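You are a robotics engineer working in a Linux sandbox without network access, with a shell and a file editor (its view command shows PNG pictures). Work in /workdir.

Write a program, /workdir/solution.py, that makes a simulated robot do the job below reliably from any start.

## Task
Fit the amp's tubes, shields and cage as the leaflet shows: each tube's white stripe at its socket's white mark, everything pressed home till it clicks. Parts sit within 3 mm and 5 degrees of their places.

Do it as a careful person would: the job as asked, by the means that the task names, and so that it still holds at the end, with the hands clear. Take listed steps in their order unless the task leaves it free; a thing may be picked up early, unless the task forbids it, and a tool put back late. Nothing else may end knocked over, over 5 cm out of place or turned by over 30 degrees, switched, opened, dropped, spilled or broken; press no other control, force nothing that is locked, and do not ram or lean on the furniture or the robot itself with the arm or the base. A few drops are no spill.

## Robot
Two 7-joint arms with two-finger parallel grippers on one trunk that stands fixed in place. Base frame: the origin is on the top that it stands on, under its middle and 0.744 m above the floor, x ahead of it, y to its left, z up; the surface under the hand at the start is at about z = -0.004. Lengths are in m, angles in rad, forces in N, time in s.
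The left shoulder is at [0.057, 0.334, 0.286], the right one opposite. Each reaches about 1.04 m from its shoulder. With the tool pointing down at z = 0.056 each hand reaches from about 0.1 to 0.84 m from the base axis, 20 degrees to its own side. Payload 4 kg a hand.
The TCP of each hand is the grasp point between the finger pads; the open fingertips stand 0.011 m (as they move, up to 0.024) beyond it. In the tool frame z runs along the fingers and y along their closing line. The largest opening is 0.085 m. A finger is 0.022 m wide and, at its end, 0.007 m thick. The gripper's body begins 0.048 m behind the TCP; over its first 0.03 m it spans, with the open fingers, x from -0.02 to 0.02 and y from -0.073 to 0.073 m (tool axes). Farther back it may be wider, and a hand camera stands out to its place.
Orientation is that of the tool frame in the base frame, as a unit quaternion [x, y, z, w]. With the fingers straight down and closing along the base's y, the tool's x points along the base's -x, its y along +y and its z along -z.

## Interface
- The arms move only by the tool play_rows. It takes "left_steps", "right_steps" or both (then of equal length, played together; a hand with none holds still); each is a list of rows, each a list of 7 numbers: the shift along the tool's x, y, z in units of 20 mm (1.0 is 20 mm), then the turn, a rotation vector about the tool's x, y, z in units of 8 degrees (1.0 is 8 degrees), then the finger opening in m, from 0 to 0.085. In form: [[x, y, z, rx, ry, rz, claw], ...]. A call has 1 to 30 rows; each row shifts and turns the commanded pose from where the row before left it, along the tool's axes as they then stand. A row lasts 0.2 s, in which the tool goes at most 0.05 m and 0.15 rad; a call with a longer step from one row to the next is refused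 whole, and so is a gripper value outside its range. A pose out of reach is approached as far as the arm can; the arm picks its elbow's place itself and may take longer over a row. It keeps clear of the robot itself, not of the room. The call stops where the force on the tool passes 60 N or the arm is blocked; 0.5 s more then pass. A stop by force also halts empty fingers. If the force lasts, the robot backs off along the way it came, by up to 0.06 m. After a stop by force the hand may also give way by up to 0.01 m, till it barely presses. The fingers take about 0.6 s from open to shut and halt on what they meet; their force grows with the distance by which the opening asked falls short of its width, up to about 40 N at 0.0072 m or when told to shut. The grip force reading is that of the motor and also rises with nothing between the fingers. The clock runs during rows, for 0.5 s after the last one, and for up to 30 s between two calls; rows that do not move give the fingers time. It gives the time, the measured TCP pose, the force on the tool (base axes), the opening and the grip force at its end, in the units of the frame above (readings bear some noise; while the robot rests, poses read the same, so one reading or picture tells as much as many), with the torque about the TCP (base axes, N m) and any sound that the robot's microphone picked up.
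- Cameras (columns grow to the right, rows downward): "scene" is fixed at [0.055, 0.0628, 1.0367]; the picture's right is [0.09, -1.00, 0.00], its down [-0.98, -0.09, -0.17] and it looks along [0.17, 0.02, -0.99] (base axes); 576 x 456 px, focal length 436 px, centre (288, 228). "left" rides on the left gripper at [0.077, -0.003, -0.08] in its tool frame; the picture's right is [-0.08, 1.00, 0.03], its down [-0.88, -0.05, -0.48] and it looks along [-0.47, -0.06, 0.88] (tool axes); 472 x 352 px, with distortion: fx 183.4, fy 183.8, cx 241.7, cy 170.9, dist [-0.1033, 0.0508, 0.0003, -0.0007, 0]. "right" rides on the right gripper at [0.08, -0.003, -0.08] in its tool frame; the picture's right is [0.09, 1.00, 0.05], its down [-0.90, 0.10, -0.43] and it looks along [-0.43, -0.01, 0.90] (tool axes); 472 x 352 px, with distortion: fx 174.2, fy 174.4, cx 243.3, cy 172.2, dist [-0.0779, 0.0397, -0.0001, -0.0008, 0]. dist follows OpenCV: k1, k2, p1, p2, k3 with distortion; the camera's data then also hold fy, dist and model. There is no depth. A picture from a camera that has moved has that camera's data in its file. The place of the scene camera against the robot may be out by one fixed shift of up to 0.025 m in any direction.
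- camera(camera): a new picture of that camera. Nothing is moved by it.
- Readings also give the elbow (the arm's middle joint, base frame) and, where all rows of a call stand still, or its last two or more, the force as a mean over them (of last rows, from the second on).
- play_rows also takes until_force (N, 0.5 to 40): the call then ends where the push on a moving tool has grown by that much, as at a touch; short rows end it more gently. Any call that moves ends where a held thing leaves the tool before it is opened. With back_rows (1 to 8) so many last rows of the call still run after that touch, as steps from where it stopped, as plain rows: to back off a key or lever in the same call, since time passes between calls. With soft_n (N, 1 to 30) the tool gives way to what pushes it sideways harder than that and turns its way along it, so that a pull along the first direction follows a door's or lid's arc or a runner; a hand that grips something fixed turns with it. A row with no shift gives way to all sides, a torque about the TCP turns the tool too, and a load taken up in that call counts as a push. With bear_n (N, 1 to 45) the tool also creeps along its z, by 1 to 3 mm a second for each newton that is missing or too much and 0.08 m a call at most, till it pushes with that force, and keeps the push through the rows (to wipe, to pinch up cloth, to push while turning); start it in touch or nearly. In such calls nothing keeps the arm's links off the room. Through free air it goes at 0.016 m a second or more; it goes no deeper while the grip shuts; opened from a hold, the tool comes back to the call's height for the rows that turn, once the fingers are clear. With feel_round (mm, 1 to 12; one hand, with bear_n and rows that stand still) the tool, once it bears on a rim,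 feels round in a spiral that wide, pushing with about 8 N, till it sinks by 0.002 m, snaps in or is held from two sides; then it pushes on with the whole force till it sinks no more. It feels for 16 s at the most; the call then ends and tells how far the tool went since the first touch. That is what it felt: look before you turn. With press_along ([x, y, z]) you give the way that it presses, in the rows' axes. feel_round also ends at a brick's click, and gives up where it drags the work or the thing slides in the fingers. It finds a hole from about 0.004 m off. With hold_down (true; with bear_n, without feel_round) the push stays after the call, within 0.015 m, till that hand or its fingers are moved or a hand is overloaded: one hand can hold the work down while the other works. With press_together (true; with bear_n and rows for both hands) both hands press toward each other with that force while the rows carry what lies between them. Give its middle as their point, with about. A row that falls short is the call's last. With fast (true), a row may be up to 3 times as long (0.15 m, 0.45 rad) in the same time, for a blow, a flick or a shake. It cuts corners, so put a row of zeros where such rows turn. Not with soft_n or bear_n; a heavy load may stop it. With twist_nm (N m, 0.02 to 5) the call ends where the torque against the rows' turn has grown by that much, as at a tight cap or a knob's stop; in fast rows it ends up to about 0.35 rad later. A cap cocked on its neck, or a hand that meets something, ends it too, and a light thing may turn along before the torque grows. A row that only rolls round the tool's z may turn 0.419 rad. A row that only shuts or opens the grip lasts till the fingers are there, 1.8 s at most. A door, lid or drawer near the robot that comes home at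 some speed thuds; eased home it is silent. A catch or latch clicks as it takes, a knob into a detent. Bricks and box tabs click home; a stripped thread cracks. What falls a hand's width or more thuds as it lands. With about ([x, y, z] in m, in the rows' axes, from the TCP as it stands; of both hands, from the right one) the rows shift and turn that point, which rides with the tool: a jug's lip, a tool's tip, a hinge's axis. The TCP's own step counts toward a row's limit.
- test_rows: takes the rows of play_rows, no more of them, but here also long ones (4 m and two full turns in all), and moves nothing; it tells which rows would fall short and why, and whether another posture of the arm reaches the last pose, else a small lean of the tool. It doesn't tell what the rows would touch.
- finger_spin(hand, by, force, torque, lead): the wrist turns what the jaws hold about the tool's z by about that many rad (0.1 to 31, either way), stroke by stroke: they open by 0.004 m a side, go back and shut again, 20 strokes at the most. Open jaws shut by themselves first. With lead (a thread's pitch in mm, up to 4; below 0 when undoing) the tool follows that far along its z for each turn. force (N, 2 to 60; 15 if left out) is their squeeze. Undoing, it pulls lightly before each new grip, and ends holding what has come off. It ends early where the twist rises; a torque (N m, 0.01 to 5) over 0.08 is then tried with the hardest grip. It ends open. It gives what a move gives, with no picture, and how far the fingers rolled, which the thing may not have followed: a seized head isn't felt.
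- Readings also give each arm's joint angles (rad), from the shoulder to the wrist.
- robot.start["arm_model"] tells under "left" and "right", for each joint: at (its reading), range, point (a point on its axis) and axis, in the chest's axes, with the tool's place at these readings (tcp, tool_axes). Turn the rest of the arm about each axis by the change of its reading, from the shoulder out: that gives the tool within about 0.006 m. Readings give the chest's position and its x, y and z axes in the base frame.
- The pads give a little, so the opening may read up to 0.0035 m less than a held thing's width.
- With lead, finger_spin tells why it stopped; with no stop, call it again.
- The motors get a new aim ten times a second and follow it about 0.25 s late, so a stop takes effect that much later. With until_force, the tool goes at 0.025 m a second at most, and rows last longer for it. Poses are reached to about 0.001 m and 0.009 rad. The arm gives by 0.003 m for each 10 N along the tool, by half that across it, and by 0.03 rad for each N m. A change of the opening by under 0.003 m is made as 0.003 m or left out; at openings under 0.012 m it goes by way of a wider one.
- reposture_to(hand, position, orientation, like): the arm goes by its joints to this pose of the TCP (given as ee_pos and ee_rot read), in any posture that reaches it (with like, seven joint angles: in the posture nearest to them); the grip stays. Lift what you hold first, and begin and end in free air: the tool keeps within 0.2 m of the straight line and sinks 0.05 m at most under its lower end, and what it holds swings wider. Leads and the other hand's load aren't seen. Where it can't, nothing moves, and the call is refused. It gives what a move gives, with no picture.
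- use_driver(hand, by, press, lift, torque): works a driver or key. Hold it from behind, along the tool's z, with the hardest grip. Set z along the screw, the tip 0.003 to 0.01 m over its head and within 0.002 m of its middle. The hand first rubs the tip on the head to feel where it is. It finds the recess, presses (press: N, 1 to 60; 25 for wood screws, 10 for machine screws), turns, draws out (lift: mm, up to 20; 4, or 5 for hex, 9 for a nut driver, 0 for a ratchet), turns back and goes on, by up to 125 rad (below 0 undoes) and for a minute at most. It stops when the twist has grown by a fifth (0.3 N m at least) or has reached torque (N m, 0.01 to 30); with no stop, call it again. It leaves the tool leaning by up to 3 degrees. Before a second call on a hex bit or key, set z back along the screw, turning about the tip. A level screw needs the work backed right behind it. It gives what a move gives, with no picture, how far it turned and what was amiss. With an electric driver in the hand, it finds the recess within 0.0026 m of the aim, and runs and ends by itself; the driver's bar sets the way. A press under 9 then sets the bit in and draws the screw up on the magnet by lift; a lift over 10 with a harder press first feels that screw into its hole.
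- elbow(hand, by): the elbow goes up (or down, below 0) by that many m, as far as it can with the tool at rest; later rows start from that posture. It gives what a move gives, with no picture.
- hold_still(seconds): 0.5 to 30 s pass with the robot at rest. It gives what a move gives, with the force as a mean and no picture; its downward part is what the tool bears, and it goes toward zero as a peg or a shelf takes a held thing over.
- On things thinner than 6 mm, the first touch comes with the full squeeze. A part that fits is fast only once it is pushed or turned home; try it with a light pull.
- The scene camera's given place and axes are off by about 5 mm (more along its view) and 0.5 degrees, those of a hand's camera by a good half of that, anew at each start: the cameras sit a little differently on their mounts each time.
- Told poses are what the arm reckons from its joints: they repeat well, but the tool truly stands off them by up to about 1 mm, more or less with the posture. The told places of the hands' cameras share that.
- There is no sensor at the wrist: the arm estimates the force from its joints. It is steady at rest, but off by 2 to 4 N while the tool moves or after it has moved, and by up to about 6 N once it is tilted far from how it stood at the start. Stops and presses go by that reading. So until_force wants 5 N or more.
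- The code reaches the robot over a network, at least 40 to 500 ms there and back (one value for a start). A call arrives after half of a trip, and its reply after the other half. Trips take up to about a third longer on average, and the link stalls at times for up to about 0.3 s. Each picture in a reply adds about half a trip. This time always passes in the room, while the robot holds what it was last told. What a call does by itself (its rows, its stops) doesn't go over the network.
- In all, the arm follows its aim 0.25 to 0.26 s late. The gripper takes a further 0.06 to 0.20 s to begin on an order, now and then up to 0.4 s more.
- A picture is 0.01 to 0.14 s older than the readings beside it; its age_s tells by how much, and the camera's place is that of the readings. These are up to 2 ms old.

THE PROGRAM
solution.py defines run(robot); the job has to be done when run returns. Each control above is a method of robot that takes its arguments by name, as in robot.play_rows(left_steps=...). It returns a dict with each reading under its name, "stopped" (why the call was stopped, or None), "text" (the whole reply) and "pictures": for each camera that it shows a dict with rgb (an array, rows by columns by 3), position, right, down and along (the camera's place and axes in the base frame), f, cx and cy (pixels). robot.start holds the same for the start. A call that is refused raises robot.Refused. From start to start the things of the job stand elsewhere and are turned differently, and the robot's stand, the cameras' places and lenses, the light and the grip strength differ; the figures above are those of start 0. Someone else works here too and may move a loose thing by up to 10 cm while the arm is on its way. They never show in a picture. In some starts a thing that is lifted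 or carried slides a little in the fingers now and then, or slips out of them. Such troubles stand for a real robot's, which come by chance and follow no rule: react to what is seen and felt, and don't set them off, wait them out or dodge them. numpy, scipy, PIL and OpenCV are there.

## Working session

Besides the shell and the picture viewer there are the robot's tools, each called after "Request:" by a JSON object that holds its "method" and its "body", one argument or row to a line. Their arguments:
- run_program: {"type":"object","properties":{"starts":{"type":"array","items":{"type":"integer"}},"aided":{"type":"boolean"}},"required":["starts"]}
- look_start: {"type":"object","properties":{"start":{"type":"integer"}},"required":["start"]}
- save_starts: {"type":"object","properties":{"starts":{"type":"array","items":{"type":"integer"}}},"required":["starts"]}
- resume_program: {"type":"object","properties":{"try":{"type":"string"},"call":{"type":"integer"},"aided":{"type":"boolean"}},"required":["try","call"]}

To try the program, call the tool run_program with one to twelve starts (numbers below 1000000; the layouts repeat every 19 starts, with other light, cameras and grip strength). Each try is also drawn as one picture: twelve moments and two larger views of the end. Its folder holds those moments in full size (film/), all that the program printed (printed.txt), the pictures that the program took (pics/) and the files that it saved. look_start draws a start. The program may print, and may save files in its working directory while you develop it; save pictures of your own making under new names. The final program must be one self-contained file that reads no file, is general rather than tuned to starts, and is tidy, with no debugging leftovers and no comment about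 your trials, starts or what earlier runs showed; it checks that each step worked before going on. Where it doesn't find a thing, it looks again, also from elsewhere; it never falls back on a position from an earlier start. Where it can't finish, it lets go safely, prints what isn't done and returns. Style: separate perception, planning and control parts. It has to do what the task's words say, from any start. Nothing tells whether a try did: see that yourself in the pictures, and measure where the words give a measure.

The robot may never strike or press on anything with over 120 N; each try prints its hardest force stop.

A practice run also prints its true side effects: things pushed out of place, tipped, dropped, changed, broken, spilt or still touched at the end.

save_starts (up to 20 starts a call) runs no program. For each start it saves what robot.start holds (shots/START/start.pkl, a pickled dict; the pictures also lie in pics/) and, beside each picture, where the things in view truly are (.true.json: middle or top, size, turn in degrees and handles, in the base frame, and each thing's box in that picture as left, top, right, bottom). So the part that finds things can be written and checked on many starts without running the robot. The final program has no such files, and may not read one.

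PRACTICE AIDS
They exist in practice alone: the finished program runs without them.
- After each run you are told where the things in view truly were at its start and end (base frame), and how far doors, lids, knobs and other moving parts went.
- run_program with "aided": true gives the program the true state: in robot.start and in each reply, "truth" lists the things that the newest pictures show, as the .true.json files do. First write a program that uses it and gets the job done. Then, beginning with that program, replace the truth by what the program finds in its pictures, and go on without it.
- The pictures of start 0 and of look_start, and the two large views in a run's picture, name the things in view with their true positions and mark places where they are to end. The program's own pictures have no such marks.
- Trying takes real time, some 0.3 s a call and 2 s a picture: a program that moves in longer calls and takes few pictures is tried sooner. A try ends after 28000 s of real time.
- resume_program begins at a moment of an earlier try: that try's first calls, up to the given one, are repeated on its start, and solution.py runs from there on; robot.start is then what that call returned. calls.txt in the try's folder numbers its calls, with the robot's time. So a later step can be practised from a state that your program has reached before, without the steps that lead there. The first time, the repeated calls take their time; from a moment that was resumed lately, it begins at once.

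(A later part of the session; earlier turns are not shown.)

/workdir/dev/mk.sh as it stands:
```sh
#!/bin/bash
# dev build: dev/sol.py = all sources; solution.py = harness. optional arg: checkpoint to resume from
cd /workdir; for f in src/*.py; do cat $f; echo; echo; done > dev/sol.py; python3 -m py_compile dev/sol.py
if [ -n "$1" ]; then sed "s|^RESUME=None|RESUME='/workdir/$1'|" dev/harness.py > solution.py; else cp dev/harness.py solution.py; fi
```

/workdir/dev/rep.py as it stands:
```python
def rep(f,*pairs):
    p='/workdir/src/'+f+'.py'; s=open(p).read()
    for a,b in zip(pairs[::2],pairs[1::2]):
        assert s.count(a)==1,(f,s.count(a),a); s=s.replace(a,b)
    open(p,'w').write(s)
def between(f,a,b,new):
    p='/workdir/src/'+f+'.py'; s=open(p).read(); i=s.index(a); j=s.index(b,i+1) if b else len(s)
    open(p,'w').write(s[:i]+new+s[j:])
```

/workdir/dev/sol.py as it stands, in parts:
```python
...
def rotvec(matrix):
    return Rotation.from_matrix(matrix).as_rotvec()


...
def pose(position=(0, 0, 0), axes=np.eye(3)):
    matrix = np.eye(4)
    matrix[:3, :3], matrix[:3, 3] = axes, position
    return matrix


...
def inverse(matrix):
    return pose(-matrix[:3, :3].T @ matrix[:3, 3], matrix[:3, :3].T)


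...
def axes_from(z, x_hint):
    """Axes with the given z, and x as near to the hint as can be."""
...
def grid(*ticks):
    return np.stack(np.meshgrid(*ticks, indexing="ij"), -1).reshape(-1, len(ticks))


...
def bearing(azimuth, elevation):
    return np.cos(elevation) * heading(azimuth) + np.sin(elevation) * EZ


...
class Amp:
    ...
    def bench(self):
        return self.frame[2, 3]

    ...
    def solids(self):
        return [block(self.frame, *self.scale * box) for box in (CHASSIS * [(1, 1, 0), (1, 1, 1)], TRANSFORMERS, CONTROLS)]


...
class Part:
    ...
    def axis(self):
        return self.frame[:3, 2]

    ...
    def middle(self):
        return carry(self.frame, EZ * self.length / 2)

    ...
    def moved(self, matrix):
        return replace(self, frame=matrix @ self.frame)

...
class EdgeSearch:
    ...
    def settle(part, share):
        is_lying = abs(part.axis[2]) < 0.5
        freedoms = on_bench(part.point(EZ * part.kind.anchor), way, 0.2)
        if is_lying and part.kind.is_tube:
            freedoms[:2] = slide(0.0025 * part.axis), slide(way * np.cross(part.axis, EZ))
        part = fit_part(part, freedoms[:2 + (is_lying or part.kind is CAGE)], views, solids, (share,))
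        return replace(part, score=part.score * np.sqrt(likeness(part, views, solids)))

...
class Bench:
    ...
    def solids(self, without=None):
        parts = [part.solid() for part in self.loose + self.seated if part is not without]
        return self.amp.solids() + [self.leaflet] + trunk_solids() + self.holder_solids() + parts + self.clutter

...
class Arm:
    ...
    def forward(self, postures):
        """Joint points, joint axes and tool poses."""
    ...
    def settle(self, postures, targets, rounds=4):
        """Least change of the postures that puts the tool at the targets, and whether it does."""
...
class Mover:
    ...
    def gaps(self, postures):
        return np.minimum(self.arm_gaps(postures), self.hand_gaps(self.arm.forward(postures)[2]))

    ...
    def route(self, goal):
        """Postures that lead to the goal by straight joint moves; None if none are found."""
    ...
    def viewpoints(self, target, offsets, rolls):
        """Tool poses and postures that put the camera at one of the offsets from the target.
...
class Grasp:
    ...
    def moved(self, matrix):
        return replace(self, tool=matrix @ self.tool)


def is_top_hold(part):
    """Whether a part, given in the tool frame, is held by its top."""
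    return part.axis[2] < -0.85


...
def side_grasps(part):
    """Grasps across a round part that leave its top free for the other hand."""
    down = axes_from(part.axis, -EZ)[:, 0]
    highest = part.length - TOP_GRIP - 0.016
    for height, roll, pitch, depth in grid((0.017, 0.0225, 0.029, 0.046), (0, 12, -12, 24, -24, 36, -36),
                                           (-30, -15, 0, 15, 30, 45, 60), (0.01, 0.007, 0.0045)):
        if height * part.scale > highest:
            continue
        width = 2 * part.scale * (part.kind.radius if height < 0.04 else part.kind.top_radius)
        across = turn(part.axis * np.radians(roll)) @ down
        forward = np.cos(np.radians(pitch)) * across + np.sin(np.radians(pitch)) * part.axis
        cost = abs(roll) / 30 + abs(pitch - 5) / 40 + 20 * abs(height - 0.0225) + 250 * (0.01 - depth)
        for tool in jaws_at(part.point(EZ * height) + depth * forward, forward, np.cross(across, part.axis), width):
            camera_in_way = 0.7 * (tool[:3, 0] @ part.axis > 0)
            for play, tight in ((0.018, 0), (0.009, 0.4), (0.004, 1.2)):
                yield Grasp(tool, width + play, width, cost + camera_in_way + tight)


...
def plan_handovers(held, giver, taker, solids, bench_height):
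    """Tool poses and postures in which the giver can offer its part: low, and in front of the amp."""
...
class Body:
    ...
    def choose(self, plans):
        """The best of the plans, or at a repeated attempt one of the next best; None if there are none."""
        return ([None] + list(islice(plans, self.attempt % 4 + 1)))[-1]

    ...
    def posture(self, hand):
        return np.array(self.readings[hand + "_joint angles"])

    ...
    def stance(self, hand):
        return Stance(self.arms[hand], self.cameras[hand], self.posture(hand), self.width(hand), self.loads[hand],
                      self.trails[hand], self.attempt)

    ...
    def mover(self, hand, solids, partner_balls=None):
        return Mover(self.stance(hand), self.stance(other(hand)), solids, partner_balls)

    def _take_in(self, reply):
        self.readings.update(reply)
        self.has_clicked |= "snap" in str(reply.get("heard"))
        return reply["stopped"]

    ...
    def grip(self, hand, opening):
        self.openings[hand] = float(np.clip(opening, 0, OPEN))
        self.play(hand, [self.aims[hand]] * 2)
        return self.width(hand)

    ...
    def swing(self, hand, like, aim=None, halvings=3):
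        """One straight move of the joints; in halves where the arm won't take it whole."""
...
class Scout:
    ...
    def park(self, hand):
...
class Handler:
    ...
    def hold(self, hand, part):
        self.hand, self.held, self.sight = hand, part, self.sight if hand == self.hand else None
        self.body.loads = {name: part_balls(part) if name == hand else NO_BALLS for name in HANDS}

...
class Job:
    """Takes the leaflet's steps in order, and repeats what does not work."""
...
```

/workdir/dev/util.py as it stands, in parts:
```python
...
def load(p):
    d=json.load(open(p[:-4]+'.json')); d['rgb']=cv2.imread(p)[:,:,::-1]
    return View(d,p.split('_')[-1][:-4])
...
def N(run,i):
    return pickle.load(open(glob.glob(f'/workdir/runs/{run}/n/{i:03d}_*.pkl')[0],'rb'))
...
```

```bash
cd /workdir && python3 dev/t_yaw.py '025*' | tail -30; for n in 59; do echo == $n; grep -v -e roll -e checkpoint -e refused -e ' hold ' -e ' reach' runs/025_start$n/log.txt | grep -e verify -e lineup -e setback -e forced -e event -e inspect| cut -c1-330 | sed 's/foot=.*stripe/stripe/' | head -60; done
```

```text
025_start45 111 r pre [ 1.5  1.5 -0.5 -0.8  0.5]
025_start45 138 l pow [0.5 0.5 1.5 0.7 0.5]
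025_start45 168 r rec [ 0.5  0.5  0.5 -0.3  0.5]
025_start50 033 l pre [0.5 0.5 0.5 0.6 0.5]
025_start55 037 l pre [ 0.5  0.5  0.5  0.4 -0.5]
025_start55 157 l pre [-1.5 -1.5 -1.5 -1.7 -0.5]
025_start55 219 r pow [ 0.5  0.5  1.5  0.7 -0.5]
025_start55 278 r rec [-0.5  0.5  0.5 -0.7 -0.5]
025_start57 063 l pre [-2.  -2.   1.   1.3  0. ]
025_start57 097 r pre [ 0.   0.  -1.  -0.5  0. ]
025_start57 175 r pow [0.  0.  1.  0.8 0. ]
025_start57 201 l rec [-1.  -1.  -1.  -0.1  0. ]
025_start59 030 l pre [0.1 0.1 1.1 0.  0.1]
025_start59 112 l pre [-0.9 -0.9 -0.9  0.   0.1]
025_start59 142 l pow [ 0.1  0.1  0.1 -1.1  0.1]
025_start59 167 l rec [0.1 0.1 0.1 0.9 0.1]
025_start60 037 r pre [ 0.6  0.6  0.6  0.8 -0.4]
025_start62 097 r pre [ 0.5  0.5  0.5  0.7 -0.5]
025_start62 176 l pre [ 1.5  1.5 -2.5 -2.5 -0.5]
025_start62 207 l pow [-0.5 -0.5  0.5  1.7 -0.5]
025_start62 414 l rec [ 0.5  0.5  0.5  1.2 -0.5]
025_start63 055 r pre [-1.2 -1.2 -1.2 -0.7 -0.2]
025_start65 060 r pre [0.3 0.3 0.3 0.8 0.3]
025_start65 115 r pre [ 0.3  0.3 -0.7  0.   0.3]
025_start65 223 r pow [-0.7 -0.7 -0.7  0.2  0.3]
025_start65 287 r rec [ 0.3  0.3 -0.7  0.7  0.3]
025_start68 033 r pre [ 0.9  0.9  0.9  1.1 -0.1]
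025_start68 105 l pre [ 0.9  0.9 -0.1  0.7 -0.1]
025_start68 282 l pow [ 0.9  0.9  0.9  0.8 -0.1]
[ 0.2293  0.2556  0.1504  0.1662 -0.0075] [1.1271 1.1212 1.1165 1.1751 0.3396] 1.1874225444924713 0.7879928895055743
== 59
1 c0 t0 cpu0 r0 forced  k=169
20 c154 t360 cpu23 r326 inspect preamp tube hand=left score=0.5919 stripe=2.295 ev=(1.0922173 -0.074370265) at=[0.2258 0.0035 0.1279] drift=0.2166 TRUTH [([0.211, 0.35, 0.006], -90.0, 92), ([0.217, -0.017, 0.105], 129.0, 45)]
25 c164 t400 cpu24 r364 lineup preamp tube off=-0.759 score=0.4312 ev=1.1885582 flanks=[0.     0.0009] TRUTH [([0.211, 0.35, 0.006], -90.0, 92), ([0.375, 0.184, 0.106], -96.0, 1)]
27 c170 t409 cpu24 r373 event  call=play_rows heard=snap stopped=None L=(0.3741 0.1831 0.1201) R=(0.3126 0.1585 0.0916)
30 c187 t454 cpu24 r401 verify preamp tube score=0.3195 shift=[ 0.0005 -0.0003  0.    ] stripe=None followed=(0.3993 0.0004655) TRUTH [([0.211, 0.35, 0.006], -90.0, 92), ([0.375, 0.183, 0.088], -95.0, 0), ([0.39, 0.076, 0.054], -96.0, 0)]
31 c187 t454 cpu24 r401 setback  text=the stripe of the preamp tube is not seen at its mark
33 c200 t483 cpu25 r418 verify preamp tube score=0.4811 shift=[-0.0006  0.0004  0.    ] stripe=1.296 followed=(0.4854 0.0008305) TRUTH [([0.211, 0.35, 0.006], -90.0, 92), ([0.375, 0.183, 0.088], -95.0, 0), ([0.39, 0.076, 0.054], -96.0, 0)]
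54 c334 t763 cpu45 r647 inspect preamp tube hand=left score=0.62 stripe=1.401 ev=(1.0030383 -0.07950705) at=[0.2258 0.0035 0.1279] drift=0.9304 TRUTH [([0.218, -0.017, 0.106], -24.0, 47), ([0.375, 0.183, 0.088], -95.0, 0)]
59 c345 t795 cpu45 r677 setback  text=the preamp tube has to be gripped anew
76 c456 t1060 cpu59 r868 inspect preamp tube hand=left score=0.6877 stripe=0.1919 ev=(1.1373478 -0.0038166642) at=[ 0.2005 -0.014   0.1409] drift=0.7386 TRUTH [([0.205, -0.026, 0.113], 156.0, 25), ([0.375, 0.183, 0.088], -95.0, 0)]
81 c468 t1089 cpu60 r896 lineup preamp tube off=1.217 score=0.5571 ev=1.0829041 flanks=[-0.0002 -0.0003] TRUTH [([0.368, 0.122, 0.106], -97.0, 1), ([0.375, 0.183, 0.088], -95.0, 0)]
82 c468 t1089 cpu60 r896 forced  mode=1 step=1
83 c470 t1094 cpu60 r899 setback  text=forced drop
101 c649 t1514 cpu124 r1232 inspect preamp tube hand=left score=0.6359 stripe=0.071 ev=(1.0377294 -0.0086025) at=[ 0.1888 -0.0222  0.1409] drift=0.0228 TRUTH [([0.199, -0.031, 0.112], -136.0, 25), ([0.375, 0.183, 0.088], -95.0, 0)]
107 c660 t1552 cpu125 r1267 lineup preamp tube off=-0.07257 score=0.6307 ev=1.063672 flanks=[-0.001  -0.0001] TRUTH [([0.368, 0.121, 0.106], -97.0, 0), ([0.375, 0.183, 0.088], -95.0, 0)]
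109 c666 t1561 cpu125 r1275 event  call=play_rows heard=snap stopped=None L=(0.3682 0.1219 0.1201) R=(0.3018 0.119 0.0824)
112 c683 t1608 cpu126 r1300 verify preamp tube score=0.3661 shift=[ 0.0004 -0.0004  0.    ] stripe=None followed=(0.3985 0.0006728) TRUTH [([0.368, 0.123, 0.088], -97.0, 0), ([0.375, 0.183, 0.088], -95.0, 0), ([0.39, 0.076, 0.054], -96.0, 0)]
113 c683 t1608 cpu126 r1300 setback  text=the stripe of the preamp tube is not seen at its mark
115 c695 t1640 cpu126 r1317 verify preamp tube score=0.4073 shift=[-0.0008  0.0003  0.    ] stripe=-1.169 followed=(0.4497 0.000818) TRUTH [([0.368, 0.123, 0.088], -97.0, 0), ([0.375, 0.183, 0.088], -95.0, 0), ([0.39, 0.076, 0.054], -96.0, 0)]
132 c804 t1875 cpu140 r1479 inspect power tube hand=left score=0.6368 stripe=1.698 ev=(1.3037324 -0.05763477) at=[0.23   0.0149 0.1401] drift=0.5705 TRUTH [([0.22, -0.012, 0.112], 135.0, 45)]
137 c814 t1906 cpu141 r1511 lineup power tube off=1.513 score=0.4986 ev=1.2102809 flanks=[ 0.0006 -0.0003] TRUTH [([0.361, 0.046, 0.115], -96.0, 1)]
139 c822 t1917 cpu141 r1523 event  call=play_rows heard=snap stopped=None L=(0.3596 0.045 0.1368) R=(0.3025 0.0789 0.0988)
142 c838 t1965 cpu141 r1549 verify power tube score=0.3671 shift=[-0.0002 -0.0002  0.    ] stripe=-1.103 followed=(0.395 0.0002479) TRUTH [([0.36, 0.045, 0.097], -96.0, 0), ([0.39, 0.076, 0.054], -96.0, 0)]
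158 c882 t2058 cpu143 r1626 inspect rectifier hand=left score=0.6222 stripe=-1.467 ev=(1.1347848 -0.06756443) at=[0.2316 0.0194 0.1449] drift=0.7653 TRUTH [([0.22, -0.01, 0.114], -45.0, 45)]
164 c898 t2090 cpu148 r1662 event  call=play_rows heard=snap stopped=None L=(0.3542 -0.0125 0.1437) R=(0.3804 -0.3998 0.3599)
167 c913 t2130 cpu149 r1685 verify rectifier score=0.3566 shift=[-0.     -0.0002  0.    ] stripe=0.8903 followed=(0.3601 0.0008759) TRUTH [([0.354, -0.012, 0.1], -96.0, 0), ([0.39, 0.076, 0.054], -96.0, 0)]
184 c977 t2273 cpu151 r1803 inspect shield hand=left score=0.6665 stripe=0 ev=(0.93553704 0.0) at=[ 0.1999 -0.0123  0.145 ] drift=0.5671 TRUTH [([0.205, -0.025, 0.116], -104.0, 26), ([0.112, -0.212, 0.01], 39.0, 90)]
189 c985 t2292 cpu152 r1821 forced  mode=1 step=4
190 c987 t2297 cpu152 r1825 setback  text=forced drop
209 c1174 t2741 cpu191 r2170 inspect shield hand=left score=0.7008 stripe=0 ev=(0.93553704 0.0) at=[ 0.2201 -0.0123  0.145 ] drift=0.8075 TRUTH [([0.374, 0.183, 0.091], -2.0, 0), ([0.215, -0.025, 0.116], -60.0, 25)]
213 c1181 t2755 cpu191 r2185 event  call=play_rows heard=snap stopped=stopped in row 7 (left hand): the force on the tool changed by as much as was asked; the commanded pose now lies on the row's line, as far along as the tool got L=(0.3754 0.183 0.1965) R=(0.3797 -0.4004 0.3599)
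218 c1198 t2792 cpu192 r2213 verify shield score=0.3318 shift=[ 0.     -0.0003  0.    ] stripe=0 followed=(0.3537 0.0005003) TRUTH [([0.375, 0.183, 0.09], -2.0, 0), ([0.088, 0.112, 0.009], -74.0, 90), ([0.39, 0.076, 0.054], -96.0, 0)]
220 c1198 t2792 cpu192 r2213 setback  text=no shield is in sight
230 c1303 t3070 cpu207 r2405 event  call=reposture_to heard=None stopped=stopped (left hand): the force on the tool passed its limit at 73 N (the readings are from after the stop); the commanded pose is now the measured one L=(0.2854 -0.0413 0.1463) R=(0.2025 -0.0954 0.2117)
231 c1303 t3070 cpu207 r2405 setback  text=the left arm was stopped: stopped (left hand): the force on the tool passed its limit at 73 N (the readings are from after the stop); the commanded pose is now the measured one
233 c1304 t3072 cpu233 r2432 setback  text=the left arm can't get out of the way
235 c1305 t3099 cpu260 r2505 setback  text=the left arm can't get out of the way
237 c1306 t3127 cpu283 r2554 setback  text=the left arm can't get out of the way
239 c1307 t3151 cpu306 r2607 setback  text=the left arm can't get out of the way
241 c1308 t3176 cpu328 r2653 setback  text=the left arm can't get out of the way
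243 c1309 t3199 cpu349 r2691 setback  text=the left arm can't get out of the way
245 c1310 t3221 cpu371 r2734 setback  text=the left arm can't get out of the way
247 c1311 t3245 cpu393 r2775 setback  text=the left arm can't get out of the way
249 c1312 t3268 cpu413 r2815 setback  text=the left arm can't get out of the way
251 c1313 t3289 cpu434 r2850 setback  text=the left arm can't get out of the way
253 c1314 t3312 cpu455 r2892 setback  text=the left arm can't get out of the way
255 c1315 t3334 cpu475 r2928 setback  text=the left arm can't get out of the way
257 c1316 t3355 cpu495 r2964 setback  text=the left arm can't get out of the way
259 c1317 t3376 cpu516 r3001 setback  text=the left arm can't get out of the way
261 c1318 t3399 cpu539 r3037 setback  text=the left arm can't get out of the way
263 c1319 t3422 cpu560 r3079 setback  text=the left arm can't get out of the way
265 c1320 t3445 cpu580 r3118 setback  text=the left arm can't get out of the way
267 c1321 t3466 cpu603 r3155 setback  text=the left arm can't get out of the way
269 c1322 t3490 cpu624 r3194 setback  text=the left arm can't get out of the way
271 c1323 t3513 cpu646 r3241 setback  text=the left arm can't get out of the way
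273 c1324 t3536 cpu669 r3281 setback  text=the left arm can't get out of the way
```

```bash
cd /workdir && sed 's/TRUTH.*//' runs/025_start59/log.txt | awk '$1>218 && $1<234' | cut -c1-260; awk '$1>=1293 && $1<=1305' runs/025_start59/calls.txt | cut -c1-400; ls runs/025_start59/ runs/025_start59/film; ls runs/025_start59/pics | tail -8; cat src/m_arm.py
```

```text
219 c1198 t2792 cpu192 r2213 checkpoint  
220 c1198 t2792 cpu192 r2213 setback  text=no shield is in sight
221 c1201 t2797 cpu192 r2216 checkpoint  
222 c1268 t2935 cpu204 r2315 survey  found=((cage 0.55 [ 0.3767 -0.1547  0.0174]) (shield 0.53 [0.0887 0.1118 0.0096]))
223 c1284 t2996 cpu205 r2349 examine shield score=0.4236 shift=[-0.0005  0.0002 -0.0018] ends=(-0.29852858 0.4663625) 
224 c1284 t2996 cpu206 r2349 grasp shield cost=1.073
225 c1291 t3021 cpu206 r2365 confirm shield score=0.5719 like=0.9231 shift=[0.0007 0.0008 0.    ] 
226 c1294 t3027 cpu206 r2367 reach  hand=right stopped=None short=0.0001863 force=[ 1.9 -0.7 -1.4]
227 c1295 t3029 cpu206 r2369 shut  hand=right width=0.036 expected=0.03588 force=[ 2.  -0.8 -1.1]
228 c1299 t3046 cpu207 r2384 refused  hand=left a=[-0.3    0.037 -0.082  1.651  0.     1.452  1.789] b=[-0.0763  1.017  -0.2653  2.4307 -1.6256  1.5356 -1.3252] text=it found no way there; nothing moved
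229 c1300 t3053 cpu207 r2389 refused  hand=left a=[-0.188  0.529 -0.175  2.04  -0.812  1.494  0.234] b=[-0.0763  1.017  -0.2653  2.4307 -1.6256  1.5356 -1.3252] text=it found no way there; nothing moved
230 c1303 t3070 cpu207 r2405 event  call=reposture_to heard=None stopped=stopped (left hand): the force on the tool passed its limit at 73 N (the readings are from after the stop); the commanded pose is now the measured one L=(0.2854 -0.0413 0.1463) R=(0.2025 
231 c1303 t3070 cpu207 r2405 setback  text=the left arm was stopped: stopped (left hand): the force on the tool passed its limit at 73 N (the readings are from after the stop); the commanded pose is now the measured one
232 c1304 t3072 cpu219 r2419 checkpoint  
233 c1304 t3072 cpu233 r2432 setback  text=the left arm can't get out of the way
1293 3023.8 s play_rows
1294 3027.3 s play_rows
1295 3029.0 s play_rows
1296 3031.0 s play_rows
1297 3032.3 s play_rows
1298 3034.3 s reposture_to
1299 3046.5 s reposture_to
1300 3052.6 s reposture_to
1301 3056.3 s reposture_to
1302 3059.6 s reposture_to
1303 3070.5 s reposture_to
1304 3071.7 s play_rows
1305 3099.0 s play_rows
runs/025_start59/:
__pycache__
calls.txt
film
film.png
log.txt
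n
pics
printed.txt
sol_copy.py
solution.py

runs/025_start59/film:
00_0s.png
01_92s.png
02_160s.png
03_328s.png
04_509s.png
05_907s.png
06_1140s.png
07_1593s.png
08_1965s.png
09_2681s.png
10_3151s.png
11_3560s.png
985_right.json
985_right.png
988_right.json
988_right.png
992_right.json
992_right.png
996_right.json
996_right.png
# ======================================================================================
# Planning: the arms
# ======================================================================================

LEVER = 0.3


def split_zyz(matrices):
    """Both ways to write each rotation as turns about z, y and z."""
    m = matrices
    first = np.stack([np.arctan2(m[:, 1, 2], m[:, 0, 2]), np.arccos(np.clip(m[:, 2, 2], -1, 1)),
                      np.arctan2(m[:, 2, 1], -m[:, 2, 0])], -1)
    return first, wrap(first * [1, -1, 1] + [np.pi, 0, np.pi])


class Arm:
    """Kinematics of one arm in the base frame. Postures are rows of seven joint angles.

    The wrist is kept bent to one side, so that no move leads through its straight, singular posture.
    """

    def __init__(self, model, chest):
        self.at = np.array(model["at"])
        self.low, self.high = np.array(model["range"]).T
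        self.low[5] = 0.2
        self.points = carry(chest, model["point"])
        self.axes = unit(np.array(model["axis"]) @ chest[:3, :3].T)
        tool_axes = Rotation.from_matrix(np.array(model["tool_axes"]).T).as_matrix()
        self.tool = chest @ pose(model["tcp"], tool_axes)
        self.skew = np.array([np.cross(np.eye(3), axis) for axis in self.axes])
        points, axes, tool = (x[0] for x in self.forward(np.zeros(7)))
        self.signs = np.sign(axes[np.arange(7), [2, 1, 2, 1, 2, 1, 2]])
        self.shoulder = np.append(points[0, :2], points[1, 2])
        self.upper, self.fore = points[3, 2] - points[1, 2], points[5, 2] - points[3, 2]
        self.hand = tool[2, 3] - points[5, 2]
        self.upright = tool[:3, :3]

    def forward(self, postures):
        """Joint points, joint axes and tool poses."""
        change = np.atleast_2d(postures) - self.at
        count = len(change)
        sines, versines = np.sin(change)[..., None, None], 1 - np.cos(change)[..., None, None]
        rotation, shift = np.tile(np.eye(3), (count, 1, 1)), np.zeros((count, 3))
        points, axes = np.empty((2, count, 7, 3))
        for i, skew in enumerate(self.skew):
            points[:, i] = rotation @ self.points[i] + shift
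            axes[:, i] = rotation @ self.axes[i]
            rotation = rotation @ (np.eye(3) + sines[:, i] * skew + versines[:, i] * (skew @ skew))
            shift = points[:, i] - rotation @ self.points[i]
        tools = np.tile(np.eye(4), (count, 1, 1))
        tools[:, :3, :3] = rotation @ self.tool[:3, :3]
        tools[:, :3, 3] = rotation @ self.tool[:3, 3] + shift
        return points, axes, tools

    def slack(self, postures):
        """Distance to the nearest joint limit."""
        return np.minimum(postures - self.low, self.high - postures).min(-1)

    @staticmethod
    def _jacobians(points, axes, tools):
        return np.concatenate([np.cross(axes, tools[:, None, :3, 3] - points), LEVER * axes], -1)

    def leverage(self, postures):
        """The tool's travel per radian in its weakest direction; zero in a singular posture."""
        return np.linalg.svd(self._jacobians(*self.forward(postures)), compute_uv=False)[:, -1]

    def settle(self, postures, targets, rounds=4):
        """Least change of the postures that puts the tool at the targets, and whether it does."""
        postures = np.array(np.atleast_2d(postures), float)
        for _ in range(rounds):
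            points, axes, tools = self.forward(postures)
            error = np.hstack([targets[..., :3, 3] - tools[:, :3, 3],
                               LEVER * rotvec(targets[..., :3, :3] @ tools[:, :3, :3].transpose(0, 2, 1))])
            jacobian = self._jacobians(points, axes, tools)
            normal = jacobian.transpose(0, 2, 1) @ jacobian + 1e-5 * np.eye(6)
            postures += np.clip((jacobian @ np.linalg.solve(normal, error[..., None]))[..., 0], -0.4, 0.4)
        return postures, np.linalg.norm(error, axis=1) < 0.002

    def bend(self, target):
        """The elbow's angle for a tool pose."""
        span = np.linalg.norm(target[:3, 3] - self.hand * target[:3, 2] - self.shoulder)
        return np.arccos(np.clip((span ** 2 - self.upper ** 2 - self.fore ** 2) / (2 * self.upper * self.fore), -1, 1))

    def has_room_for(self, target):
        return 0.45 < self.bend(target) < self.high[3] - 0.05

    def postures(self, target, slack=0.08):
        """Postures that reach a tool pose, with the elbow at places all round its circle."""
        line = target[:3, 3] - self.hand * target[:3, 2] - self.shoulder
        span, bend = np.linalg.norm(line), self.bend(target)
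        if not self.has_room_for(target):
            return np.empty((0, 7))
        along = (self.upper ** 2 - self.fore ** 2 + span ** 2) / (2 * span)
        outward = heading(np.radians(np.arange(-126, 127, 14))) @ axes_from(line, EZ).T
        upper = unit(along * unit(line) + np.sqrt(self.upper ** 2 - along ** 2) * outward)
        hinge = unit(np.cross(upper, line))
        shoulder = np.stack([np.cross(hinge, upper), hinge, upper], -1)
        wrist = (shoulder @ turn(EY * bend)).transpose(0, 2, 1) @ target[:3, :3] @ self.upright.T
        elbow = np.full((len(upper), 1), bend)
        found = np.vstack([np.hstack([a, elbow, b]) for a in split_zyz(shoulder) for b in split_zyz(wrist)])
        found *= self.signs
        found = found[self.slack(found) > slack - 0.05]
        if not len(found):
            return found
        found, reached = self.settle(found, target, 3)
        return found[reached & (self.slack(found) > slack)]
```

```bash
cd /workdir && cat > /tmp/a.py <<'E'
exec(open('/workdir/dev/util.py').read())
job=pickle.load(open('/workdir/runs/025_start59/n/ck_1201.pkl','rb')); b=job.body; b.attempt=1
k=N('025_start59',224); bench=k['bench']; part=k['part']; g=k['grasp']; bench.loose.remove(part); job.scout.bench=bench
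held=part.moved(inverse(g.tool)); job.handler.hold('right',held)
b.readings['right_joint angles']=b.arms['right'].settle(g.posture,pose(EZ*.07)@g.tool)[0][0]; b.readings['right_width']=.036
b.readings['left_joint angles']=np.array([-0.3,0.037,-0.082,1.651,0.,1.452,1.789])
S=job.scout.solids()
tool,q=b.choose(plan_handovers(held,b.stance('right'),b.stance('left'),S,bench.amp.bench)); print(tool[:3,3],q)
b.readings['right_joint angles']=q; p=held.moved(tool)
ra=axes_from(p.axis,tool[:3,2])*.17
m=b.mover('left',S); A=b.arms['left']
for sign in (1,-1):
    V=m.viewpoints(p.middle,[ra@bearing(a,u) for u,a in np.radians(grid((35,50,65),(60*sign,90*sign,30*sign)))],range(0,360,30))[:3]
    for t,qq in V: print(sign,t[:3,3],qq,m.route(qq))
E
python3 /tmp/a.py
```

```text
[ 0.2026 -0.0959  0.212 ] [-0.1458  0.8624 -2.0164  2.2638  0.9266  1.3266  2.0284]
1 [ 0.2572 -0.0038  0.1689] [-0.0456  1.4351 -0.1872  2.4474 -1.545   1.5281 -1.0586] [array([-0.0729,  1.0219, -0.2643,  2.4307, -1.6288,  1.5395, -1.3242]), array([-0.0456,  1.4351, -0.1872,  2.4474, -1.545 ,  1.5281, -1.0586])]
1 [ 0.2748 -0.0109  0.2132] [-0.0881  0.9502 -0.2952  2.3788 -1.4879  1.2544 -1.1112] [array([-0.0881,  0.9502, -0.2952,  2.3788, -1.4879,  1.2544, -1.1112])]
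1 [ 0.2718 -0.0076  0.2086] [-0.106   0.8128 -0.3391  2.4397 -1.5575  1.1116 -1.5264] [array([-0.106 ,  0.8128, -0.3391,  2.4397, -1.5575,  1.1116, -1.5264])]
-1 [ 0.2688 -0.0185  0.2447] [ 0.2881  0.992  -0.2931  1.4556 -0.7406  1.7857  0.3901] [array([ 0.2881,  0.992 , -0.2931,  1.4556, -0.7406,  1.7857,  0.3901])]
-1 [ 0.271  -0.0433  0.2652] [ 0.2142  1.01   -0.5877  1.3519 -0.5833  1.6963 -0.3715] [array([ 0.2142,  1.01  , -0.5877,  1.3519, -0.5833,  1.6963, -0.3715])]
-1 [ 0.2819 -0.1044  0.2595] [ 0.3811  1.2058 -0.7967  0.9328 -0.3725  1.8586 -1.6826] [array([ 0.3811,  1.2058, -0.7967,  0.9328, -0.3725,  1.8586, -1.6826])]
```

View /workdir/runs/025_start59/film/10_3151s.png

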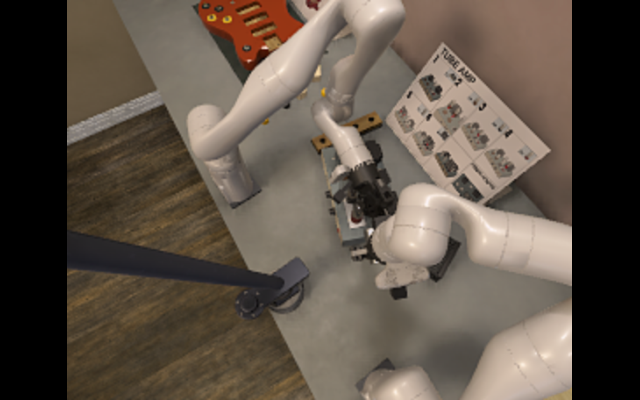

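```bash
cd /workdir && cat > dev/t_ref.py <<'E'
exec(open('/workdir/dev/util.py').read())
import re
job=pickle.load(open('/workdir/runs/025_start59/n/ck_1201.pkl','rb')); B=job.body
print(B.arms['left'].low,B.arms['left'].high)
R=[]
for f in sorted(glob.glob('/workdir/runs/02[3-9]*/log.txt')):
    for l in open(f):
        if ' refused ' in l:
            h=re.search(r'hand=(\w+)',l)[1]; a,b=[np.array(x.split(),float) for x in re.findall(r'\[([^\]]*)\]',l)[:2]]
            R.append((f.split('/')[3],l.split()[1],h,a,b,l.split('text=')[1].strip()))
print(len(R)); from collections import Counter; print(Counter(r[5] for r in R))
d=np.array([np.abs(r[3]-r[4]) for r in R]); b=np.array([r[4] for r in R])
print('j4 goal hist',np.histogram(b[:,3],[0,1,1.5,2,2.2,2.3,2.35,2.4,2.42,2.44,2.5])[0])
print('max move hist',np.histogram(d.max(1),[0,.3,.6,1,1.5,2,3,7])[0])
for r in sorted(R,key=lambda r:np.abs(r[3]-r[4]).max())[:25]:
    A=B.arms[r[2]]; t=A.forward(np.array([r[3],r[4]]))[2]
    print(r[0][4:],r[1],r[2][0],r[3].round(2),r[4].round(2),t[0,:3,3].round(2),t[1,:3,3].round(2))
E
python3 dev/t_ref.py; grep -h -c "another posture" runs/02[3-5]*/log.txt | tr '\n' ' '; grep -h "event" runs/02*/log.txt | grep -v -e snap -e thud | cut -c1-220
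```

```text
[-3.0543 -2.1991 -3.0543  0.0349 -3.0543  0.2    -3.0543] [3.0543 2.1991 3.0543 2.5307 3.0543 2.042  3.0543]
154
Counter({'it found no way there; nothing moved': 154})
j4 goal hist [11  3 37 16 18  3 21  9 22 14]
max move hist [10 31 31 28 17 12 25]
start62 c723 r [ 1.65  0.47 -0.48  0.55  0.71  1.92  2.39] [ 1.75  0.51 -0.49  0.49  0.73  1.94  2.43] [0.05 0.2  0.56] [0.   0.2  0.56]
start65 c1292 l [-0.08  0.84  0.04  2.09 -0.72  1.69 -0.79] [-0.07  1.01  0.03  2.18 -0.86  1.73 -0.68] [0.23 0.14 0.24] [0.22 0.11 0.25]
start62 c722 r [ 1.56  0.42 -0.47  0.6   0.68  1.9   2.34] [ 1.75  0.51 -0.49  0.49  0.73  1.94  2.43] [0.09 0.18 0.57] [0.   0.2  0.56]
start57 c382 r [ 1.49  0.21 -0.31  0.96  0.6   1.66  1.19] [ 1.71  0.21 -0.18  0.92  0.6   1.65  1.38] [0.15 0.15 0.57] [0.09 0.16 0.58]
start62 c833 l [-0.16  0.78 -0.22  2.06 -0.63  1.69 -1.2 ] [-0.11  1.02 -0.26  2.2  -0.84  1.77 -1.14] [0.2  0.14 0.28] [0.19 0.1  0.32]
start63 c320 r [-0.03  0.84 -0.92  1.36 -0.59  1.83 -0.18] [-0.04  0.95 -0.74  1.63 -0.79  1.76 -0.11] [ 0.26 -0.02  0.42] [ 0.24 -0.02  0.38]
start63 c322 r [-0.04  0.95 -0.74  1.63 -0.79  1.77 -0.11] [-0.05  1.07 -0.57  1.89 -0.99  1.69 -0.04] [ 0.24 -0.02  0.38] [ 0.24 -0.01  0.34]
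start42 c1805 l [-0.18  0.53  0.01  2.21 -0.8   1.66 -1.42] [-0.15  0.7   0.04  2.4  -1.06  1.72 -1.44] [0.23 0.14 0.3 ] [0.24 0.09 0.33]
start69 c441 r [-0.13  0.89 -0.27  1.86 -0.61  1.58  0.82] [-0.42  1.09 -0.43  2.01 -0.86  1.51  0.63] [ 0.26 -0.12  0.21] [ 0.3  -0.11  0.25]
start64 c785 l [-0.69  0.9  -1.25  2.03 -0.64  1.44 -0.09] [-0.54  0.98 -1.13  2.13 -0.94  1.38 -0.  ] [0.19 0.11 0.41] [0.2  0.06 0.44]
start43 c1624 r [-0.94  1.16 -0.72  2.42 -0.8   0.8  -1.11] [-0.73  1.42 -0.63  2.45 -1.12  0.85 -1.06] [ 0.25 -0.13  0.2 ] [ 0.25 -0.07  0.2 ]
start65 c1291 l [-0.09  0.68  0.05  2.   -0.57  1.64 -0.9 ] [-0.07  1.01  0.03  2.18 -0.86  1.73 -0.68] [0.24 0.18 0.23] [0.22 0.11 0.25]
start57 c614 r [-0.14  1.27 -1.08  1.64 -0.48  1.32 -0.44] [-0.23  1.31 -0.95  1.91 -0.81  1.19 -0.59] [0.25 0.03 0.28] [0.24 0.03 0.29]
start62 c1696 l [-0.81  0.96 -1.45  1.93 -0.29  1.5  -1.62] [-0.66  1.03 -1.28  2.03 -0.62  1.43 -1.42] [0.2  0.17 0.36] [0.18 0.12 0.41]
start66 c973 l [-0.19  1.03 -0.01  2.2  -0.89  1.57 -1.21] [-0.16  1.36  0.    2.38 -1.18  1.61 -1.16] [0.24 0.12 0.21] [0.25 0.07 0.19]
start66 c565 r [-0.28  1.05 -1.12  1.6  -0.32  1.5  -0.1 ] [-0.37  1.17 -0.78  1.92 -0.66  1.36 -0.44] [ 0.27 -0.05  0.31] [ 0.25 -0.06  0.26]
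start62 c473 l [-0.22  1.06 -0.02  2.2  -0.9   1.55 -1.24] [-0.19  1.41  0.    2.39 -1.2   1.59 -1.19] [0.24 0.12 0.2 ] [0.25 0.07 0.17]
start68 c347 r [ 0.27  0.88 -0.33  1.42 -0.77  1.87  0.27] [ 0.23  0.97 -0.25  1.67 -0.95  1.84 -0.07] [0.27 0.02 0.31] [0.26 0.01 0.3 ]
start57 c381 r [ 1.36  0.2  -0.31  1.    0.56  1.65  1.02] [ 1.71  0.21 -0.18  0.92  0.6   1.65  1.38] [0.2  0.13 0.55] [0.09 0.16 0.58]
start58 c129 r [ 0.48  0.97 -0.33  0.97 -0.92  1.91 -0.49] [ 0.42  0.97 -0.31  1.33 -1.17  1.85 -0.66] [0.3  0.14 0.36] [0.27 0.14 0.37]
start58 c131 r [ 0.41  0.98 -0.34  1.33 -1.15  1.84 -0.66] [ 0.36  0.97 -0.3   1.7  -1.42  1.79 -0.82] [0.27 0.14 0.37] [0.27 0.13 0.37]
start62 c721 r [ 1.37  0.34 -0.43  0.72  0.62  1.85  2.25] [ 1.75  0.51 -0.49  0.49  0.73  1.94  2.43] [0.17 0.15 0.57] [0.   0.2  0.56]
start55 c127 l [-0.09  1.04 -0.15  2.2  -1.12  1.43 -0.84] [-0.05  1.38 -0.2   2.39 -1.5   1.42 -0.66] [0.26 0.04 0.2 ] [ 0.25 -0.01  0.15]
start55 c128 l [-0.1   1.05 -0.17  2.2  -1.12  1.43 -0.85] [-0.05  1.39 -0.2   2.38 -1.5   1.42 -0.67] [0.26 0.04 0.2 ] [ 0.25 -0.01  0.15]
start63 c433 l [-0.25  0.94 -0.03  2.25 -0.83  1.55 -0.21] [-0.22  1.24  0.    2.45 -1.1   1.59  0.17] [0.22 0.13 0.23] [0.24 0.09 0.23]
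0 0 0 0 0 0 0 0 0 0 0 0 0 0 0 0 0 0 0 0 0 0 0 0 94 c563 t1311 cpu97 r1159 event  call=reposture_to heard=None stopped=stopped (right hand): the force on the tool passed its limit at 76 N (the readings are from after the stop); the commanded pose is now the measured on
96 c564 t1312 cpu97 r1160 event  call=play_rows heard=None stopped=stopped in row 2 (right hand): the force on the tool passed its limit at 79 N (the readings are from after the stop); the commanded pose is now the measu
99 c567 t1318 cpu97 r1167 event  call=reposture_to heard=None stopped=stopped (right hand): the force on the tool passed its limit at 77 N (the readings are from after the stop); the commanded pose is now the measured on
119 c688 t1523 cpu101 r1374 event  call=reposture_to heard=None stopped=stopped (right hand): the held thing left the tool; the commanded pose is now the measured one L=(0.3799 0.4002 0.3603) R=(0.1462 -0.0246 0.2009)
175 c967 t2168 cpu129 r1859 event  call=play_rows heard=None stopped=stopped in row 5 (right hand): the held thing left the tool; the commanded pose is now the measured one L=(0.3804 0.3996 0.3594) R=(0.0614 -0.1859 0.08
251 c1405 t3126 cpu164 r2582 event  call=play_rows heard=None stopped=stopped in row 1 (right hand): the held thing left the tool; the commanded pose is now the measured one L=(0.3802 0.3999 0.3599) R=(0.3264 -0.1015 0.1
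92 c452 t979 cpu58 r865 event  call=play_rows heard=None stopped=stopped in row 3 (left hand): the held thing left the tool; the commanded pose is now the measured one L=(0.2948 0.1907 0.0556) R=(0.3805 -0.4001 0.3598)
191 c1315 t2698 cpu182 r2139 event  call=reposture_to heard=None stopped=stopped (right hand): the held thing left the tool; the commanded pose is now the measured one L=(0.3801 0.3997 0.3604) R=(0.3592 -0.1952 0.2191)
19 c792 t1628 cpu2 r115 event  call=play_rows heard=None stopped=stopped in row 1 (left hand): the held thing left the tool; the commanded pose is now the measured one L=(0.3217 -0.0241 0.1807) R=(0.3798 -0.3996 0.3602)
247 c959 t1862 cpu108 r1558 event  call=play_rows heard=None stopped=stopped in row 6 (right hand): the held thing left the tool; the commanded pose is now the measured one L=(0.3803 0.3997 0.3599) R=(0.2171 -0.1751 0.09
290 c1165 t2280 cpu127 r1919 event  call=play_rows heard=None stopped=stopped in row 5 (left hand): the held thing left the tool; the commanded pose is now the measured one L=(0.1987 -0.0096 0.1529) R=(0.2208 -0.0691 0.1
220 c710 t1388 cpu113 r1232 event  call=reposture_to heard=None stopped=stopped (right hand): the held thing left the tool; the commanded pose is now the measured one L=(0.3799 0.4001 0.3599) R=(0.1799 -0.0954 0.1291)
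377 c1303 t2701 cpu180 r2484 event  call=play_rows heard=None stopped=stopped in row 5 (left hand): the held thing left the tool; the commanded pose is now the measured one L=(0.4077 0.2384 0.1387) R=(0.3798 -0.3995 0.35
231 c812 t1636 cpu68 r1340 event  call=reposture_to heard=None stopped=stopped (right hand): the held thing left the tool; the commanded pose is now the measured one L=(0.38 0.3996 0.3603) R=(0.2004 -0.1798 0.1868)
293 c1199 t2998 cpu183 r2542 event  call=reposture_to heard=None stopped=stopped (left hand): the held thing left the tool; the commanded pose is now the measured one L=(0.1948 0.1199 0.1432) R=(0.3802 -0.3997 0.36)
322 c1416 t3509 cpu216 r2906 event  call=play_rows heard=None stopped=stopped in row 5 (left hand): the held thing left the tool; the commanded pose is now the measured one L=(0.1868 -0.0212 0.1478) R=(0.2232 -0.1153 0.1
340 c1531 t3782 cpu230 r3088 event  call=reposture_to heard=None stopped=stopped (right hand): the held thing left the tool; the commanded pose is now the measured one L=(0.2353 0.0712 0.1611) R=(0.2065 0.0061 0.1451)
230 c1303 t3070 cpu207 r2405 event  call=reposture_to heard=None stopped=stopped (left hand): the force on the tool passed its limit at 73 N (the readings are from after the stop); the commanded pose is now the measured 
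```

```bash
cd /workdir && cat > /tmp/e.py <<'E'
exec(open('/workdir/dev/rep.py').read())
rep('p_grasp','(-30, -15, 0, 15, 30, 45, 60)','(-15, 0, 15, 30, 45, 60)','return part.axis[2] < -0.85','return part.axis[2] < -0.85 and part.middle[2] > PADS[2]')
E
python3 /tmp/e.py; dev/mk.sh; cat > dev/extra_x.py <<'E'
def work(j):
    b=j.body; R=b.robot
    def go(h,q,tag=''):
        q=np.array(q); t=b.arms[h].forward(q)[2][0]; t0=b.readings['t']
        try:
            r=R.reposture_to(hand=h,position=t[:3,3].tolist(),orientation=sol.Rotation.from_matrix(t[:3,:3]).as_quat().tolist(),like=q.tolist()); b._take_in(r); b.aims[h]=b.tool(h)
            print(tag,'dt %.1f'%(r['t']-t0),'dq',(b.posture(h)-q).round(2),str(r['stopped'])[:40]); return r
        except R.Refused as e: print(tag,'REFUSED',e)
    for h in sol.HANDS: j.scout.park(h)
    qr=np.array([-0.1458,0.8624,-2.0164,2.2638,0.9266,1.3266,2.0284])
    b.swing('right',qr); b.grip('right',.036)
    a=np.array([-0.0763,1.017,-0.2653,2.4307,-1.6256,1.5356,-1.3252]); g=np.array([-0.0456,1.4351,-0.1872,2.4474,-1.545,1.5281,-1.0586])
    rng=np.random.default_rng(0)
    for i in range(14):
        b.swing('left',a+rng.normal(0,.01*min(i,3),7))
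        r=go('left',g+rng.normal(0,.005*min(i,3),7),i)
        if i==0 and r: print(r['text'])
        if r and r['stopped']: break
sol.Job.work=work
E
sed -i -e '/^#EXTRA/r dev/extra_x.py' solution.py
```

```text
(no output)
```

Request:
{"method": "run_program", "body": {
  "starts": [59],
  "aided": true
}}

```text
start 59: the program crashed; ended at 38 s after 11 calls; force stops 0; side effects: none; picture: runs/026_start59/film.png
truly, at the start (base frame, m): preamp tube middle [0.211, 0.35, 0.006], turned -90.0 degrees; preamp tube middle [0.47, 0.286, 0.036], turned -147.0 degrees; power tube middle [0.413, 0.295, 0.045], turned 178.0 degrees; rectifier tube middle [0.528, 0.277, 0.049], turned -3.0 degrees; tube shield middle [0.105, -0.12, 0.01], turned 60.0 degrees; tube shield middle [0.112, -0.212, 0.01], turned 39.0 degrees; tube cage middle [0.376, -0.155, 0.017], turned 19.0 degrees; amp chassis middle [0.39, 0.076, 0.054], turned -96.0 degrees; tube holder middle [0.442, 0.29, 0.002], turned -99.0 degrees; leaflet middle [0.64, 0.05, 0.117], turned -96.0 degrees; gold volume knob middle [0.483, 0.461, 0.0], turned -51.0 degrees; black tone knob middle [0.541, 0.433, 0.0], turned -52.0 degrees; black tone knob middle [0.35, 0.499, 0.0], turned -72.0 degrees; soapbar pickup middle [0.412, 0.534, 0.006], turned 3.0 degrees; gold volume knob middle [0.258, 0.489, 0.0], turned -89.0 degrees; soapbar pickup middle [0.513, 0.56, 0.006], turned -34.0 degrees
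truly, at the end (base frame, m): preamp tube middle [0.211, 0.35, 0.006], turned -90.0 degrees; preamp tube middle [0.47, 0.286, 0.036], turned -147.0 degrees; power tube middle [0.413, 0.295, 0.045], turned 178.0 degrees; rectifier tube middle [0.528, 0.277, 0.049], turned -3.0 degrees; tube shield middle [0.105, -0.12, 0.01], turned 60.0 degrees; tube shield middle [0.112, -0.212, 0.01], turned 39.0 degrees; tube cage middle [0.376, -0.155, 0.017], turned 19.0 degrees; amp chassis middle [0.39, 0.076, 0.054], turned -96.0 degrees; leaflet middle [0.64, 0.05, 0.117], turned -96.0 degrees; tube holder middle [0.442, 0.29, 0.002], turned -99.0 degrees
ist()))
        ^^^^^^^^^^^^^^^^^^^^^^^^^^^^^^^^^^^^^^^^^^^^^^^^^^^^^^^^^^^^^^^^^
  File "solution.py", line 36, in call
    out=f(**k); s.n+=1; s.t=out.get('t',s.t)
           ~~~~~~~~~~~~^^
Refused: it found no way there; nothing moved

During handling of the above exception, another exception occurred:

Traceback (most recent call last):
  File "/workdir/runs/026_start59/sol_copy.py", line 2211, in swing
    stopped = self._take_in(self.robot.reposture_to(
                            ~~~~~~~~~~~~~~~~~~~~~~~^
  File "solution.py", line 36, in call
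    out=f(**k); s.n+=1; s.t=out.get('t',s.t)
Refused: it found no way there; nothing moved

During handling of the above exception, another exception occurred:

Traceback (most recent call last):
  File "solution.py", line 63, in run
    job.work()
    ~~~~~~~~^^
  File "solution.py", line 26, in work
    b.swing('left',a+rng.normal(0,.01*min(i,3),7))
    ~~~~~~~^^^^^^^^^^^^^^^^^^^^^^^^^^^^^^^^^^^^^^^
  File "/workdir/runs/026_start59/sol_copy.py", line 2219, in swing
    self.swing(hand, like, aim, halvings - 1)
    ~~~~~~~~~~^^^^^^^^^^^^^^^^^^^^^^^^^^^^^^^
  File "/workdir/runs/026_start59/sol_copy.py", line 2219, in swing
    self.swing(hand, like, aim, halvings - 1)
    ~~~~~~~~~~^^^^^^^^^^^^^^^^^^^^^^^^^^^^^^^
  File "/workdir/runs/026_start59/sol_copy.py", line 2219, in swing
    self.swing(hand, like, aim, halvings - 1)
    ~~~~~~~~~~^^^^^^^^^^^^^^^^^^^^^^^^^^^^^^^
  File "/workdir/runs/026_start59/sol_copy.py", line 2225, in swing
    raise NoWay(f"the {hand} arm took another posture than planned")
sol.NoWay: the left arm took another posture than planned
```

```bash
cd /workdir && cat runs/026_start59/log.txt | cut -c1-220; cat runs/026_start59/calls.txt; dev/mk.sh; cat > dev/extra_x.py <<'E'
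def work(j):
    b=j.body; R=b.robot
    def test(h,t):
        st=sol.inverse(b.aims[h])@t; r=R.test_rows(**{h+'_steps':[[*(st[:3,3]/.02).tolist(),*(np.degrees(sol.rotvec(st[:3,:3]))/8).tolist(),b.openings[h]]]}); return r
    def go(h,q,tag=''):
        q=np.array(q); t=b.arms[h].forward(q)[2][0]; t0=b.readings['t']; tr=test(h,t); print('   test:',tr['text'][:260].replace('\n',' | '), [k for k in tr] if tag=='0.2' else '')
        m=b.mover(h,[]); gap=m.gaps(np.linspace(b.posture(h),q,6)).round(3)
        try:
            r=R.reposture_to(hand=h,position=t[:3,3].tolist(),orientation=sol.Rotation.from_matrix(t[:3,:3]).as_quat().tolist(),like=q.tolist()); b._take_in(r); b.aims[h]=b.tool(h)
            print(tag,gap,'dt %.1f'%(r['t']-t0),'dq',(b.posture(h)-q).round(2),str(r['stopped'])[:40]); return r
        except R.Refused as e: print(tag,gap,'REFUSED',e)
    for h in sol.HANDS: j.scout.park(h)
    qr=np.array([-0.1458,0.8624,-2.0164,2.2638,0.9266,1.3266,2.0284])
    b.swing('right',qr); b.grip('right',.036)
    a=np.array([-0.0763,1.017,-0.2653,2.4307,-1.6256,1.5356,-1.3252]); g=np.array([-0.0456,1.4351,-0.1872,2.4474,-1.545,1.5281,-1.0586])
    p=b.posture('left'); print(p)
    for s in (.2,.4,.5,.6,.7,.8,.9,1): go('left',p+s*(a-p),str(s))
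    go('left',g,'g')
sol.Job.work=work
E
sed -i -e '/^#EXTRA/r dev/extra_x.py' solution.py
```

```text
1 c4 t12 cpu1 r6 refused  hand=left a=[ 1.768 -0.637  1.211  1.681  0.595  1.689  2.588] b=[-0.0763  1.017  -0.2653  2.4307 -1.6256  1.5356 -1.3252] text=it found no way there; nothing moved
2 c5 t19 cpu1 r10 refused  hand=left a=[ 0.836  0.187  0.459  2.058 -0.515  1.606  0.628] b=[-0.0763  1.017  -0.2653  2.4307 -1.6256  1.5356 -1.3252] text=it found no way there; nothing moved
3 c6 t24 cpu1 r12 refused  hand=left a=[ 0.368  0.6    0.082  2.244 -1.072  1.562 -0.356] b=[-0.0763  1.017  -0.2653  2.4307 -1.6256  1.5356 -1.3252] text=it found no way there; nothing moved
1 1.6 s reposture_to
2 4.6 s reposture_to
3 10.7 s reposture_to
4 12.4 s play_rows
5 19.4 s reposture_to
6 23.7 s reposture_to
7 26.5 s reposture_to
8 37.4 s reposture_to
```

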